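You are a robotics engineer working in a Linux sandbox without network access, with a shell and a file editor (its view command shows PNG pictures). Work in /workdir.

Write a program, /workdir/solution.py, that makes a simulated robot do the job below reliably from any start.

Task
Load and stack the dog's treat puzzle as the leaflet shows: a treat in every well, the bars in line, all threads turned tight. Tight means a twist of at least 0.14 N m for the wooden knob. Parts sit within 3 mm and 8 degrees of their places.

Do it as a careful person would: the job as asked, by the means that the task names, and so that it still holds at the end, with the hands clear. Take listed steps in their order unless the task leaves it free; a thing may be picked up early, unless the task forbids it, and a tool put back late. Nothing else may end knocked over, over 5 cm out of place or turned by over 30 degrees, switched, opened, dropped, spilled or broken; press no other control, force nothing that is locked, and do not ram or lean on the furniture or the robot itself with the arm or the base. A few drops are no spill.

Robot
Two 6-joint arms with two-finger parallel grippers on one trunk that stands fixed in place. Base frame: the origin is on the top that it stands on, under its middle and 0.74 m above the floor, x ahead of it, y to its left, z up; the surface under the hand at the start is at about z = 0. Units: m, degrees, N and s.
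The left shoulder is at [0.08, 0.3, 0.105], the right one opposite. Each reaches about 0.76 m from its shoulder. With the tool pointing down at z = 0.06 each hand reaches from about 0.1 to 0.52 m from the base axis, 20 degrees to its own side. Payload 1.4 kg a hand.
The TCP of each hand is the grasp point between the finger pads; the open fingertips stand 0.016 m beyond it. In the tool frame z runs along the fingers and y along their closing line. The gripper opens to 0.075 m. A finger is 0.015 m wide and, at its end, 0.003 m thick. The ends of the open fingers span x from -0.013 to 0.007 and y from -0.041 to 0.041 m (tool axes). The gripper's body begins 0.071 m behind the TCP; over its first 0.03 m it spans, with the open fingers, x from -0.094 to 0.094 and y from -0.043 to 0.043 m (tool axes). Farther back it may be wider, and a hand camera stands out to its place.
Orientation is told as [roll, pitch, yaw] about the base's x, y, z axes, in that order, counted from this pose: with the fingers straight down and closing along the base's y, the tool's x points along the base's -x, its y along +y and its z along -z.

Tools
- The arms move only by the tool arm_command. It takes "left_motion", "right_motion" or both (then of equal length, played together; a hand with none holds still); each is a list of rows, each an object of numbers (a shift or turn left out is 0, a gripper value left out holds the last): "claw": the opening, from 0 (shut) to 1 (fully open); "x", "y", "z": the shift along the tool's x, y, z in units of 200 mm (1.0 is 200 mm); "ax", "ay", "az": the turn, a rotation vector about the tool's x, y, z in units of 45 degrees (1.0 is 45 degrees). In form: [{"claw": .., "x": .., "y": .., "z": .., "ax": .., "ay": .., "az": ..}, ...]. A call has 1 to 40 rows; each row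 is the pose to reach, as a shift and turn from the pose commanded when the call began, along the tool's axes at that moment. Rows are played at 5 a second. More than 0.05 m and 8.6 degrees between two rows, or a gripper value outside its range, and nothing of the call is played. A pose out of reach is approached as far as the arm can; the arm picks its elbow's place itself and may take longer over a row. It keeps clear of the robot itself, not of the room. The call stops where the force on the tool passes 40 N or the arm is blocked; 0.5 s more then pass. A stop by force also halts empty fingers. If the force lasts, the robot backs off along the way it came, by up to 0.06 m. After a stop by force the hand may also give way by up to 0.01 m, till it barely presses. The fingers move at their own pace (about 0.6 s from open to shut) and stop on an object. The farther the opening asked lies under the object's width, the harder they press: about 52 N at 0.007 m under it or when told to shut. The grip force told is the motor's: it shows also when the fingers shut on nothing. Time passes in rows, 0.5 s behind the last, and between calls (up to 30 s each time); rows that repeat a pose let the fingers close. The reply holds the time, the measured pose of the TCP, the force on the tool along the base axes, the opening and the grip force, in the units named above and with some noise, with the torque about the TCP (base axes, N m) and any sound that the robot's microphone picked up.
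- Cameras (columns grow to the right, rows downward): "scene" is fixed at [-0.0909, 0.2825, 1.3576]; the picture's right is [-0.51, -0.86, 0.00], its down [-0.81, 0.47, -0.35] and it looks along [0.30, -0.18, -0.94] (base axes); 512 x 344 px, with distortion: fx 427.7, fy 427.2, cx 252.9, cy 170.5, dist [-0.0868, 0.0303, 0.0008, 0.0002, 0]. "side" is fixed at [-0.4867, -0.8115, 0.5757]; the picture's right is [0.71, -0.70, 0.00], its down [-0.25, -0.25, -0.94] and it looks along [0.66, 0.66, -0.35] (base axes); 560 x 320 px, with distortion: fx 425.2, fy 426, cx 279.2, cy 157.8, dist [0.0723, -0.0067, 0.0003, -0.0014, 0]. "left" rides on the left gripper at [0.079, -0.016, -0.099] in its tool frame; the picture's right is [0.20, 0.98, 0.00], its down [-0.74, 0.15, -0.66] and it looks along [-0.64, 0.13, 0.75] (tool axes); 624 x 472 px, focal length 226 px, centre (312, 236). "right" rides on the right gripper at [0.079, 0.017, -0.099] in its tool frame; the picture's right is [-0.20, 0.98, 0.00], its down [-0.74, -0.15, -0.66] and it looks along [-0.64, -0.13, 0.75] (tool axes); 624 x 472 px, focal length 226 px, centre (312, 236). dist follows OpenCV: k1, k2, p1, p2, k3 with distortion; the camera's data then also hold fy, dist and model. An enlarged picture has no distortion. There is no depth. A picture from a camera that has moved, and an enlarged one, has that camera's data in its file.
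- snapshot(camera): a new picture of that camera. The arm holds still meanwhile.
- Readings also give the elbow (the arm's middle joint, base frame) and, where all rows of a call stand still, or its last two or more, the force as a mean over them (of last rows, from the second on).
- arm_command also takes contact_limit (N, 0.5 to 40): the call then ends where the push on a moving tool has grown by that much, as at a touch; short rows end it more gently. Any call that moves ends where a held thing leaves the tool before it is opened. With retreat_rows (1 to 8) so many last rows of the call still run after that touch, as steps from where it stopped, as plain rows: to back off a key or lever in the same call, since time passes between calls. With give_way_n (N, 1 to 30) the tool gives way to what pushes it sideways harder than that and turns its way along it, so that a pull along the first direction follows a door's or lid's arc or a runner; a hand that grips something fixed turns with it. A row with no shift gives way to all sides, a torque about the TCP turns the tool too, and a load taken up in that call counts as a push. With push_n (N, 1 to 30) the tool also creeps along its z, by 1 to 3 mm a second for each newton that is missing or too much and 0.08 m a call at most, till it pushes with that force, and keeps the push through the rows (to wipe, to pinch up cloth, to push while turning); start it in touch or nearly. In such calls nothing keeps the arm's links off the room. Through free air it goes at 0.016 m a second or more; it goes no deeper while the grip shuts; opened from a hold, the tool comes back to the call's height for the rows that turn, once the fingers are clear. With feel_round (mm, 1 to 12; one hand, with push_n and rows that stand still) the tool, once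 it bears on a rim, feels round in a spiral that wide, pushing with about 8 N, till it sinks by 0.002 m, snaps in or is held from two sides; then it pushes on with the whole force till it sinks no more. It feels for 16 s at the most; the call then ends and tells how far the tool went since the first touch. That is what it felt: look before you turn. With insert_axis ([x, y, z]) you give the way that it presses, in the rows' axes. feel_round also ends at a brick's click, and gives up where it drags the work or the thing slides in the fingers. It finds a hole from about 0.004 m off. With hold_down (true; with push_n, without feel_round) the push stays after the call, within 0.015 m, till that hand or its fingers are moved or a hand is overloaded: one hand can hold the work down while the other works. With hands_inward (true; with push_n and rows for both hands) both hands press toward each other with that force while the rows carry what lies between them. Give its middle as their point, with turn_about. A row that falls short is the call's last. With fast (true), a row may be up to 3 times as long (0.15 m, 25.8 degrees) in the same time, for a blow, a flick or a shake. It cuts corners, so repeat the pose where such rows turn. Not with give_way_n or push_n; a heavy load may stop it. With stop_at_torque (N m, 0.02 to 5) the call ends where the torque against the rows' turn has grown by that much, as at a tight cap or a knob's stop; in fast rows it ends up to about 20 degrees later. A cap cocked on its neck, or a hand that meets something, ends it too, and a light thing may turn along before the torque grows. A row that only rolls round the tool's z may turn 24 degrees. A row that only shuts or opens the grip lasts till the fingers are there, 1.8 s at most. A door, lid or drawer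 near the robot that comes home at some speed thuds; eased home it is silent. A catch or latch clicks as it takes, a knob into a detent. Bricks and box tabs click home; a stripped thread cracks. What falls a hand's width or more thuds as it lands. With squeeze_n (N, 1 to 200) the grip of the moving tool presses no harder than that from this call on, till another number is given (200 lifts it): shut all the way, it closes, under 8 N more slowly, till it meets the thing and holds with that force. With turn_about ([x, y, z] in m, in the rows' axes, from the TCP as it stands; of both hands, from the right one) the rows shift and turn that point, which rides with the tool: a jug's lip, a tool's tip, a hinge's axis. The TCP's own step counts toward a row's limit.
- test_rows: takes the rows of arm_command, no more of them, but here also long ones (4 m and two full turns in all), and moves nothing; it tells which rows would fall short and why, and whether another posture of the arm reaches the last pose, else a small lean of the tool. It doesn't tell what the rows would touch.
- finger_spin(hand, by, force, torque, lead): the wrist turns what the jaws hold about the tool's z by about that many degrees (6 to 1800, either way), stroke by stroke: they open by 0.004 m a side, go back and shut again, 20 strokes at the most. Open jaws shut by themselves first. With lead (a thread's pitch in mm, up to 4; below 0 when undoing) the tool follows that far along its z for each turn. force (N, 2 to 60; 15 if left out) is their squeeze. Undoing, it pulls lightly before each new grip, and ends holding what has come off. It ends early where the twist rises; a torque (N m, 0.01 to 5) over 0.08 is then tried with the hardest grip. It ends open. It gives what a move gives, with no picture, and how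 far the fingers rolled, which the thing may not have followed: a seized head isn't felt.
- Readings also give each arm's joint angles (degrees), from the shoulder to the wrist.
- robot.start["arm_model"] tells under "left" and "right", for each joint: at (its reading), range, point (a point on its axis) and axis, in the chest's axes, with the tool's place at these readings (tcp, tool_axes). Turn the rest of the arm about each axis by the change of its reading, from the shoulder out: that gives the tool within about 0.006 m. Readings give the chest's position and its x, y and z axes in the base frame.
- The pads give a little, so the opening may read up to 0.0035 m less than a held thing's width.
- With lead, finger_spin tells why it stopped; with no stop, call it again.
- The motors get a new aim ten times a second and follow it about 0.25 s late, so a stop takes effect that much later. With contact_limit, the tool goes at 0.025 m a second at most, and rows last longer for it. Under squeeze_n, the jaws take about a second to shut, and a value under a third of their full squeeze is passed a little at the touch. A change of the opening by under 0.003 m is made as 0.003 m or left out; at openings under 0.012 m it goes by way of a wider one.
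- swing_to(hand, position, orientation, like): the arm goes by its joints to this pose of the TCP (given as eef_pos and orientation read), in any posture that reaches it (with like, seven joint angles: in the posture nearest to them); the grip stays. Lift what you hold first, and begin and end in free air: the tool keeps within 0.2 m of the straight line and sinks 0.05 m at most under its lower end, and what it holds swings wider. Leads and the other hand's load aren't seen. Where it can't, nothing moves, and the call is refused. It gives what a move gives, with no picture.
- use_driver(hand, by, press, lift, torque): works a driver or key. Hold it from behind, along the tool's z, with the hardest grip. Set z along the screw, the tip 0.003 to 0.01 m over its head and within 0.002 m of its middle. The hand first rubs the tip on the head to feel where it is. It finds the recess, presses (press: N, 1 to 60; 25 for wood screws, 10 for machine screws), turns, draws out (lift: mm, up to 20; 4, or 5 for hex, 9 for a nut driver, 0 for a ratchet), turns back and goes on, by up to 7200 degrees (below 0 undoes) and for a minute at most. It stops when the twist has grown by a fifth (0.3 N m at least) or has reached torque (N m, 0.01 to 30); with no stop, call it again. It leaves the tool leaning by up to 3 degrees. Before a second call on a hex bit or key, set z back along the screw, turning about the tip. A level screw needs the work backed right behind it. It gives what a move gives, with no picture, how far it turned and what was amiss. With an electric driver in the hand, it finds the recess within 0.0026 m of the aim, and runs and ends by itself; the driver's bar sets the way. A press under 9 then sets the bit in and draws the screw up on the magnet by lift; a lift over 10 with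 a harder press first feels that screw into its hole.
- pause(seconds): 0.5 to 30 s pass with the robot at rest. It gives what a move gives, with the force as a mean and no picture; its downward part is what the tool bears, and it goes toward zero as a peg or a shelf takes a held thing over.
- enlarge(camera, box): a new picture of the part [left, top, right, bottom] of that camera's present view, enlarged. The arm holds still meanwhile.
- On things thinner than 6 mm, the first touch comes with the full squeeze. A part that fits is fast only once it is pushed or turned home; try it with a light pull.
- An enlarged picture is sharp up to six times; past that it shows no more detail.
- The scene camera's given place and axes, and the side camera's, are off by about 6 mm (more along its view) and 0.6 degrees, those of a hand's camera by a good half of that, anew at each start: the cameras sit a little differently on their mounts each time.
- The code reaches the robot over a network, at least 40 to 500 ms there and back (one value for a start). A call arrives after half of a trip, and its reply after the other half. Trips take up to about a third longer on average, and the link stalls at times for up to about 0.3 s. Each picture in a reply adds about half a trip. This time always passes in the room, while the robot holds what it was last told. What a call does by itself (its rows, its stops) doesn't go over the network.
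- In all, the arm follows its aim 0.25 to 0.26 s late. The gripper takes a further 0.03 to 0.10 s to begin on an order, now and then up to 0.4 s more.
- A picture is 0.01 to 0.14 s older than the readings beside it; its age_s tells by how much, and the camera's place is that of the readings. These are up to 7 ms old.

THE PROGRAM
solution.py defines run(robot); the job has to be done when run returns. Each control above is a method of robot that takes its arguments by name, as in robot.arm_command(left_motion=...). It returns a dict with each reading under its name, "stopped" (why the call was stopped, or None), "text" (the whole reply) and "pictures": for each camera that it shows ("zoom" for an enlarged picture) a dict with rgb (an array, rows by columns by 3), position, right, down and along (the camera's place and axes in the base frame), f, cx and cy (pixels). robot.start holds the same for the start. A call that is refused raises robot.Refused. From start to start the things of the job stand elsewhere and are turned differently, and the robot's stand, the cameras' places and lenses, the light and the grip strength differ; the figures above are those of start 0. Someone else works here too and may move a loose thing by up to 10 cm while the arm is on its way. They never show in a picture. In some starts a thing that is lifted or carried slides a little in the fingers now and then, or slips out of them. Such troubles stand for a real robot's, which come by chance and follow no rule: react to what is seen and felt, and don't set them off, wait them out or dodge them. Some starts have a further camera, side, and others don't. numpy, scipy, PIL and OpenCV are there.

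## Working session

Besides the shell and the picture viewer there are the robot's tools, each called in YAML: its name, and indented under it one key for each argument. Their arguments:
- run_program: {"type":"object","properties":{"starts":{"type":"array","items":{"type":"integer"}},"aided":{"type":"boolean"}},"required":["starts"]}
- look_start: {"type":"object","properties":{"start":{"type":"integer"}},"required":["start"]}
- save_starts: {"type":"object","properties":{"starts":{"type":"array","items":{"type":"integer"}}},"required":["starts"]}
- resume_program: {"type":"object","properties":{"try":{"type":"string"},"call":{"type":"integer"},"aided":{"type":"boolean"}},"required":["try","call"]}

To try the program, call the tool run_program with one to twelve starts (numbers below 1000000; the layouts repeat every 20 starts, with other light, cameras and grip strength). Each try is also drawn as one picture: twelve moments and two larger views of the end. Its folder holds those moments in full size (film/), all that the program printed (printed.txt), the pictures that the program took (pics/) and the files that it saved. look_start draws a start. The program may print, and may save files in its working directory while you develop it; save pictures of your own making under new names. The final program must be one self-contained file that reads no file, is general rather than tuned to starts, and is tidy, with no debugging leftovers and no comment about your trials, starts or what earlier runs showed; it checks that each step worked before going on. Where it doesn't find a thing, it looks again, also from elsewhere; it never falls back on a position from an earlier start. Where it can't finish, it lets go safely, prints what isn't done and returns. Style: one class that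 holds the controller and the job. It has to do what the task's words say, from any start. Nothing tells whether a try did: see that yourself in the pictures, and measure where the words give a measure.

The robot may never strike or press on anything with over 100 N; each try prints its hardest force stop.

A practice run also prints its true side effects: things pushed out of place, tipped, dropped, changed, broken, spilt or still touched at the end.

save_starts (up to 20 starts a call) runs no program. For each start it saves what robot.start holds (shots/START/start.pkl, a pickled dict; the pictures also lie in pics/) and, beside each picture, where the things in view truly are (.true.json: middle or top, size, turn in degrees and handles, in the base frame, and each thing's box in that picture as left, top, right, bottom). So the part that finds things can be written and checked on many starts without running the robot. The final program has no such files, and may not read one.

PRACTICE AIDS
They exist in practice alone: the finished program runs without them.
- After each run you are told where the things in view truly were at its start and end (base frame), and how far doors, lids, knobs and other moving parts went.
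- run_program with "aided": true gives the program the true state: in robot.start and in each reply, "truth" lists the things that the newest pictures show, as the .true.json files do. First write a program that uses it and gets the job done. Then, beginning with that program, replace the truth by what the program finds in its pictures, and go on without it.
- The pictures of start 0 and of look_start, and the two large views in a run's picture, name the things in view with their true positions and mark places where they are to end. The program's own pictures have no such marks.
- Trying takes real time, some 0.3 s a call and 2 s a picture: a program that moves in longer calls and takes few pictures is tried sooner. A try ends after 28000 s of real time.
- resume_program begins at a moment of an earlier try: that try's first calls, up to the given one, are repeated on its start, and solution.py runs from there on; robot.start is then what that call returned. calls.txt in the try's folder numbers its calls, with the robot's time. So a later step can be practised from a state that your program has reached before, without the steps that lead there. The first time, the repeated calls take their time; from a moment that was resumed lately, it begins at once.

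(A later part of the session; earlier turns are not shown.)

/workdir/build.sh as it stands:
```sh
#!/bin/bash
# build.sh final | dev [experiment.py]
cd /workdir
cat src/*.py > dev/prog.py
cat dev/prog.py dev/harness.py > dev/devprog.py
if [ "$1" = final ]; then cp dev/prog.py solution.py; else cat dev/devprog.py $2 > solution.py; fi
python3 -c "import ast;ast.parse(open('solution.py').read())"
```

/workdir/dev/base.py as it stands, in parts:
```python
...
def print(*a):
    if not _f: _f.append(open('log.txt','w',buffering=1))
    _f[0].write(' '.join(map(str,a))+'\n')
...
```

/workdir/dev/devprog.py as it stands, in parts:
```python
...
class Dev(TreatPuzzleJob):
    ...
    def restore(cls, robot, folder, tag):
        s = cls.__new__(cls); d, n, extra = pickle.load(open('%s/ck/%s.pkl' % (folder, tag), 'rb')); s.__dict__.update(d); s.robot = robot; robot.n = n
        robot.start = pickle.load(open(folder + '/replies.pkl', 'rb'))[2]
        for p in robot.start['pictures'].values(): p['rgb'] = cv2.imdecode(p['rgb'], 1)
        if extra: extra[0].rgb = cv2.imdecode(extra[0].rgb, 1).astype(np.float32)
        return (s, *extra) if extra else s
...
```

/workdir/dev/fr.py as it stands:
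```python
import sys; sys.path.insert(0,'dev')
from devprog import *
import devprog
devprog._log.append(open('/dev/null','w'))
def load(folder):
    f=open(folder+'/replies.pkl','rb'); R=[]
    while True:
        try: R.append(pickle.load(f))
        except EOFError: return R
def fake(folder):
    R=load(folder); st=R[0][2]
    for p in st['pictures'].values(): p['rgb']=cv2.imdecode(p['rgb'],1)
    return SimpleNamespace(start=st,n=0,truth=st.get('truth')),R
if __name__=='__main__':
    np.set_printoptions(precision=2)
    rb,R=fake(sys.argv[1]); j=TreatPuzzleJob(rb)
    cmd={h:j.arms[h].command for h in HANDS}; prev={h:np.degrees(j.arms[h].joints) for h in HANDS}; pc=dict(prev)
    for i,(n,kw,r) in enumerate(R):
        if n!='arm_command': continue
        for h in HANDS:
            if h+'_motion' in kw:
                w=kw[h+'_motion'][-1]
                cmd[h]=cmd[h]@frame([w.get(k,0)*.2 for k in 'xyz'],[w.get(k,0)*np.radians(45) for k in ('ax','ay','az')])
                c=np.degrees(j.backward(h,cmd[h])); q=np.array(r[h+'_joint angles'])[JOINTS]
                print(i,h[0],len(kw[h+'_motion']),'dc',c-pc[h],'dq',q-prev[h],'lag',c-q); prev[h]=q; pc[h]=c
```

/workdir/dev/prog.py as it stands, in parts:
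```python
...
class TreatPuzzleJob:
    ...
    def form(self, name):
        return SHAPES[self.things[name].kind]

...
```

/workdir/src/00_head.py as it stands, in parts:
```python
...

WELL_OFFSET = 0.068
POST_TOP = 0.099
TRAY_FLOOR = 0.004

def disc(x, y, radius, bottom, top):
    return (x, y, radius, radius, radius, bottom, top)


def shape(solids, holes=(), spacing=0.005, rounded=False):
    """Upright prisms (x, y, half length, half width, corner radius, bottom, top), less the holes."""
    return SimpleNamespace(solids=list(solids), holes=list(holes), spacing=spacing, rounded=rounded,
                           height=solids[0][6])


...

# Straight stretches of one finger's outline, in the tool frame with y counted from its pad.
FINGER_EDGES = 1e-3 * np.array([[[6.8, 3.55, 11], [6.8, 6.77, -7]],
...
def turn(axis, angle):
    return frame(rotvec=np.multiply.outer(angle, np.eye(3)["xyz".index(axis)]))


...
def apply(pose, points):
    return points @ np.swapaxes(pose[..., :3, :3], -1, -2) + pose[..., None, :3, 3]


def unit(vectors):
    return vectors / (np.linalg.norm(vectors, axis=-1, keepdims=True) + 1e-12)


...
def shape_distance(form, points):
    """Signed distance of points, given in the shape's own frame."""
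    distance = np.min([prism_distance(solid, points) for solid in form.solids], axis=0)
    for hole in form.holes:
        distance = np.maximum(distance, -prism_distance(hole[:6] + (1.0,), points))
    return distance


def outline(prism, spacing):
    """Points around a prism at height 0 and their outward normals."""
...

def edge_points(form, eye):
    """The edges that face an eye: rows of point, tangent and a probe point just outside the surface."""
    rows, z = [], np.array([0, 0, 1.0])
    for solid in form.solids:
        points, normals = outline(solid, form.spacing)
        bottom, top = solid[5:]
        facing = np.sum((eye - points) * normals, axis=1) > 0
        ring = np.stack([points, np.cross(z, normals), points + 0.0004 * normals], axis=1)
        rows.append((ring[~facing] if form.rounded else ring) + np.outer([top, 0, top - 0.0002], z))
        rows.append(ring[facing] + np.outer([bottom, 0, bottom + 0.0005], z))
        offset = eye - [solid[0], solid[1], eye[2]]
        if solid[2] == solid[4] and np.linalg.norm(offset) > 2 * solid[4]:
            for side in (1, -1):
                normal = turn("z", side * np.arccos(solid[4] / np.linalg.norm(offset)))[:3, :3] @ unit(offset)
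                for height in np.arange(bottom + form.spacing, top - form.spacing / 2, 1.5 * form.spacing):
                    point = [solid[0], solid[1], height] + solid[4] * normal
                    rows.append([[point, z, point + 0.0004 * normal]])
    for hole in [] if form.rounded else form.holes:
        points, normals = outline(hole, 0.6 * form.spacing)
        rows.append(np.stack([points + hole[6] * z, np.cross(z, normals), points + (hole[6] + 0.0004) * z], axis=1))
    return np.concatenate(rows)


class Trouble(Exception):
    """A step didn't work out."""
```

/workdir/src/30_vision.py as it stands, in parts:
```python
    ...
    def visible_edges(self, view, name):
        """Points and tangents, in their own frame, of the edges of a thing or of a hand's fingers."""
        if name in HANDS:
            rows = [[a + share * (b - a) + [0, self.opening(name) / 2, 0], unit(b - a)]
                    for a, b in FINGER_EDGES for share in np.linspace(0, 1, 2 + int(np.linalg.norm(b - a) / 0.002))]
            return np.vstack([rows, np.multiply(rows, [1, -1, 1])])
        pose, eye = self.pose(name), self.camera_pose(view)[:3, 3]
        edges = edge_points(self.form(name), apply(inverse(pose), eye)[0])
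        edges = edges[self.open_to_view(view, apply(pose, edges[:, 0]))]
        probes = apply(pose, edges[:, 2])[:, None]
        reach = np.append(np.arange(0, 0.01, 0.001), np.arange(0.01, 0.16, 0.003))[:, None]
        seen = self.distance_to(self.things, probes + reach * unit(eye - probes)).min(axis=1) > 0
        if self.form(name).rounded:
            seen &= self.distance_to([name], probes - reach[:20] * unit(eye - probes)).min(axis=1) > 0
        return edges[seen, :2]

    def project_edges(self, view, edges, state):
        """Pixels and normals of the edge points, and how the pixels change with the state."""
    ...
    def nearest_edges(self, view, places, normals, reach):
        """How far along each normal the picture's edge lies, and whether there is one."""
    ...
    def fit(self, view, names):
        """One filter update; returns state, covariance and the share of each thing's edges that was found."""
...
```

View /workdir/view/t.png

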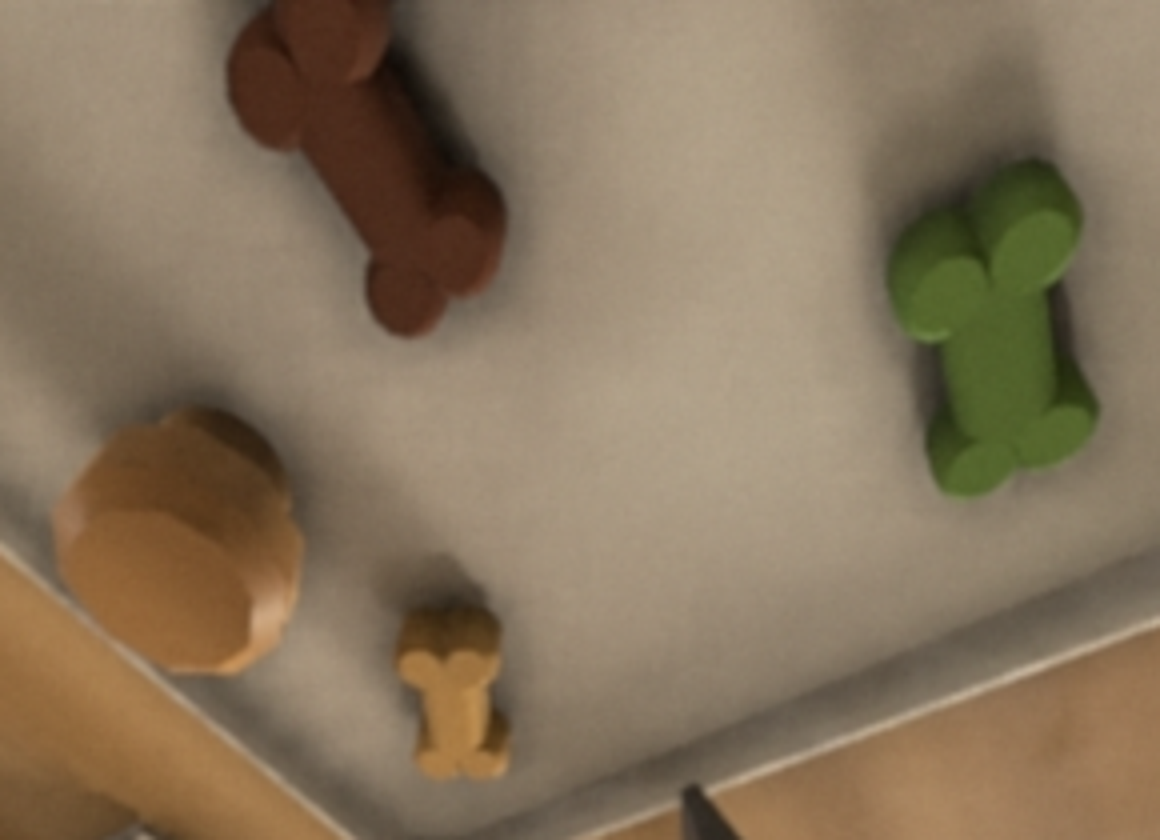

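```bash
cd /workdir && export OMP_NUM_THREADS=1 OPENBLAS_NUM_THREADS=1 && python3 - <<'EOF'
import re
p='src/00_head.py'; s=open(p).read()
a=s.index('def shape(solids'); b=s.index('# Straight stretches')
s=s[:a]+'''def shape(solids, holes=(), spacing=0.005, fillet=0.0):
    """Upright prisms (x, y, half length, half width, corner radius, bottom, top) grown by a fillet, less holes."""
    return SimpleNamespace(solids=list(solids), holes=list(holes), spacing=spacing, fillet=fillet,
                           height=solids[0][6] + fillet)


def wells(top):
    return [disc(side * WELL_OFFSET, 0, 0.022, top - WELL_DEPTH, top) for side in (1, -1)]


def tray(half_length, half_width):
    return shape([(0, 0, half_length, half_width, 0.012, 0.002, 0.0135)],
                 [(0, 0, half_length - 0.004, half_width - 0.004, 0.009, TRAY_FLOOR, 0.014)], 0.01, 0.0005)


SHAPES = {
    "base": shape([(0, 0, 0.12, 0.055, 0.025, 0.003, 0.028), disc(0, 0, 0.006, 0.028, 0.085),
                   disc(0, 0, 0.004, 0.087, POST_TOP)], wells(0.028)),
    "bar": shape([(0, 0, 0.1, 0.028, 0.0205, 0, 0.022)], wells(0.022) + [disc(0, 0, 0.0066, -0.01, 0.022)]),
    "cover": shape([(0, 0, 0.1, 0.028, 0.0205, 0, 0.014)], [disc(0, 0, 0.0066, -0.01, 0.014)]),
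    "treat": shape([(0, 0, 0.012, 0.003, 0.001, 0.003, 0.01)]
                   + [disc(x, y, 0.0025, 0.003, 0.01) for x in (-0.012, 0.012) for y in (-0.0045, 0.0045)],
                   spacing=0.0008, fillet=0.003),
    "knob": shape([disc(0, 0, 0.0136, 0.019, 0.028), disc(0, 0, 0.008, 0.003, 0.016)], spacing=0.0015, fillet=0.004),
    "treat tray": tray(0.1195, 0.0995),
    "parts tray": tray(0.1345, 0.1245),
}

'''+s[b:]
s=s.replace("WELL_OFFSET = 0.068\n","WELL_OFFSET = 0.068\nWELL_DEPTH = 0.017\n")
s=s.replace("for solid in form.solids], axis=0)\n    for hole","for solid in form.solids], axis=0) - form.fillet\n    for hole")
a=s.index('def edge_points'); b=s.index('class Trouble')
s=s[:a]+'''def edge_points(form, eye):
    """The edges that an eye may see, as rows of point, tangent and outward direction."""
    rows, z = [], np.array([0, 0, 1.0])
    for solid in form.solids:
        points, normals = outline(solid, form.spacing)
        bottom, top = solid[5:]
        facing = np.sum((eye - points) * normals, axis=1, keepdims=True)
        outward = unit(normals * abs(eye[2] - top) - z * facing)
        rows.append(np.stack([points + z * np.where(facing > 0, bottom, top), np.cross(z, normals), outward], axis=1))
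        if not form.fillet:
            rows.append(np.stack([points + z * top, np.cross(z, normals), normals], axis=1)[facing[:, 0] > 0])
        offset = eye - [solid[0], solid[1], eye[2]]
        if solid[2] == solid[4] and np.linalg.norm(offset) > 2 * solid[4]:
            for side in (1, -1):
                normal = turn("z", side * np.arccos(solid[4] / np.linalg.norm(offset)))[:3, :3] @ unit(offset)
                for height in np.arange(bottom + form.spacing, top - form.spacing / 2, 1.5 * form.spacing):
                    rows.append([[[solid[0], solid[1], height] + solid[4] * normal, z, normal]])
    for hole in [] if form.fillet else form.holes:
        points, normals = outline(hole, 0.6 * form.spacing)
        rows.append(np.stack([points + z * hole[6], np.cross(z, normals), z + 0 * normals], axis=1))
    rows = np.concatenate(rows)
    rows[:, 0] += form.fillet * rows[:, 2]
    return rows


'''+s[b:]
open(p,'w').write(s)
p='src/30_vision.py'; s=open(p).read()
s=s.replace("probes = apply(pose, edges[:, 2])[:, None]","probes = apply(pose, edges[:, 0] + 0.0003 * edges[:, 2])[:, None]").replace("if self.form(name).rounded:","if self.form(name).fillet:")
open(p,'w').write(s)
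EOF
./build.sh dev dev/e6.py; cat > dev/m8.py <<'EOF'
from fr import *
from scipy.optimize import least_squares
np.set_printoptions(precision=2)
D=[]
for tag in ('f034','f027'):
    j,v,names=Dev.restore(SimpleNamespace(truth=None),'runs/007_start8',tag); j.__class__=TreatPuzzleJob
    j.state,j.covariance,sh=j.fit(v,names); print(sh)
    for n in sh:
        if n!='treat tray' and sh[n]>.4: D.append((j,v,n))
def mk(kind,p):
    p=np.array(p)*1e-3
    if kind=='treat':
        lx,ly,r,w,wt,f=p
        return shape([(0,0,.012,w-f,.0005,.013-wt+f,wt-f)]+[disc(x,y,r-f,f,.013-f) for x in (-lx,lx) for y in (-ly,ly)],spacing=.0008,fillet=f)
    r,b,t,r2,b2,f=p
    return shape([disc(0,0,r-f,b+f,t-f),disc(0,0,r2-f,b2+f,.016)],spacing=.0015,fillet=f)
def cost(kind,p):
    SHAPES[kind]=mk(kind,p); G=[]
    for j,v,n in D:
        if j.things[n].kind!=kind: continue
        E={n:j.visible_edges(v,n)}; pl,no,sl=j.project_edges(v,E,j.state); g,f=j.nearest_edges(v,pl,no,3)
        J=np.einsum('pi,pis->ps',no,sl)[:,j.slots[n][[0,1,5]]]; w=f*1.
        for _ in range(4): x=np.linalg.lstsq(J*w[:,None],g*w,rcond=1e-4)[0]; r=g-J@x; w=f/(1+(r/.7)**2)
        G.append(np.minimum(np.abs(r[f]),1.5))
    return np.mean(np.concatenate(G))
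for kind,p in (('treat',[12,4.5,5.5,5.6,12.5,3]),('knob',[17.6,15,32,12,-1,4])):
    p=np.array(p,float); c=cost(kind,p)
    for st in (.6,.3,.3,.15):
        for i in range(6):
            for d in (st,-st):
                while True:
                    q=p.copy(); q[i]+=d
                    if kind=='treat' and q[5]>min(q[2],q[3])-.6: break
                    cq=cost(kind,q)
                    if cq>=c: break
                    p,c=q,cq
        print(kind,p,c)
EOF
time python3 dev/m8.py
```

```text
{'beige treat 1': np.float64(0.7558139534883721), 'brown treat 4': np.float64(0.6447368421052632), 'green treat 7': np.float64(0.5483870967741935), 'knob': np.float64(0.421875), 'treat tray': np.float64(0.7948717948717948)}
{'beige treat 1': np.float64(0.7111111111111111), 'beige treat 2': np.float64(0.72), 'brown treat 4': np.float64(0.44086021505376344), 'brown treat 5': np.float64(0.5434782608695652), 'green treat 7': np.float64(0.5652173913043478), 'green treat 8': np.float64(0.6111111111111112), 'knob': np.float64(0.5081967213114754), 'treat tray': np.float64(0.8771929824561403)}
treat [12.   3.9  5.5  5.6 12.5  3. ] 0.48985779640407456
treat [11.7  4.2  5.5  5.6 12.5  3. ] 0.42118510836968515
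treat [11.7  4.2  5.5  5.6 12.5  3. ] 0.42118510836968515
treat [11.85  4.05  5.5   5.6  12.5   3.  ] 0.41837014620954505
knob [17.  15.  32.  11.4 -1.   3.4] 0.6168524440058063
knob [17.3 15.  31.4 12.  -0.7  3.4] 0.5518568751552151
knob [17.3 15.  31.4 12.  -0.7  3.4] 0.5518568751552151
knob [17.3  15.   31.25 12.   -0.7   3.25] 0.5425983434727462
real	0m15.720s
user	0m14.559s
sys	0m0.275s
```

```bash
cd /workdir && export OMP_NUM_THREADS=1 OPENBLAS_NUM_THREADS=1 && tail -3 runs/007_start8/log.txt; grep -n enlarge runs/004_start18/calls.txt | head -4 | cut -c1-200; ls runs/004_start18/pics | sed -n 20,34p | tr '\n' ' '; cat runs/004_start18/pics/014_zoom.json | tr -d ' \n'; echo; cat runs/004_start18/pics/013_*[tf].json | tr -d ' \n' | cut -c1-400; python3 -c "
from PIL import Image
print([Image.open('runs/004_start18/pics/%s_zoom.png'%n).size for n in ('014','018','022','023','026','047')],[Image.open('runs/002_start13/pics/00%s_zoom.png'%n).size for n in range(1,8)])"; grep enlarge runs/002_start13/calls.txt | cut -c1-120
```

```text
  see 34 right knob 75 q=0.81 [ 353.7 -226.6    4. ] [ 0. 90.] moved [ 1.  -0.6  0.3] vs truth [ 1.7 -1.6 -0. ] yaw -0.0 tilt 0
[-0.3  0.3  0.1  4.8 -1.9  3.2] [ 0.6  4.1 -1. ] [ 0.3 -0.6  0.   0. ]
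[ 0.2  0.1  0.1  0.9  1.6 -1.1] [0.1 1.3 0.1] [-0.3 -0.4  0.   0.1]
13:13 6.5 s enlarge
17:17 8.3 s enlarge
21:21 10.3 s enlarge
22:22 10.4 s enlarge
009_left.png 012_right.json 012_right.png 013_left.json 013_left.png 014_zoom.json 014_zoom.png 016_right.json 016_right.png 017_left.json 017_left.png 018_zoom.json 018_zoom.png 020_right.json 020_right.png {"position":[0.3178,-0.2788,0.226],"right":[0.2024,0.9793,0.0038],"down":[0.7551,-0.1585,0.6362],"along":[0.6236,-0.1259,-0.7715],"f":882.5,"cx":312.0,"cy":415.4,"age_s":0.112}
{"position":[0.3168,0.2796,0.2259],"right":[-0.2034,0.979,-0.0063],"down":[0.7417,0.1584,0.6517],"along":[0.6391,0.1279,-0.7584],"f":226.3,"cx":312.0,"cy":236.0,"age_s":0.112}
[(624, 472), (624, 472), (560, 318), (512, 346), (560, 318), (512, 346)] [(512, 346), (512, 346), (512, 346), (512, 346), (512, 346), (512, 346), (512, 346)]
1 0.2 s enlarge
2 0.5 s enlarge
3 0.9 s enlarge
4 1.3 s enlarge
5 1.7 s enlarge
6 2.1 s enlarge
7 2.4 s enlarge
```

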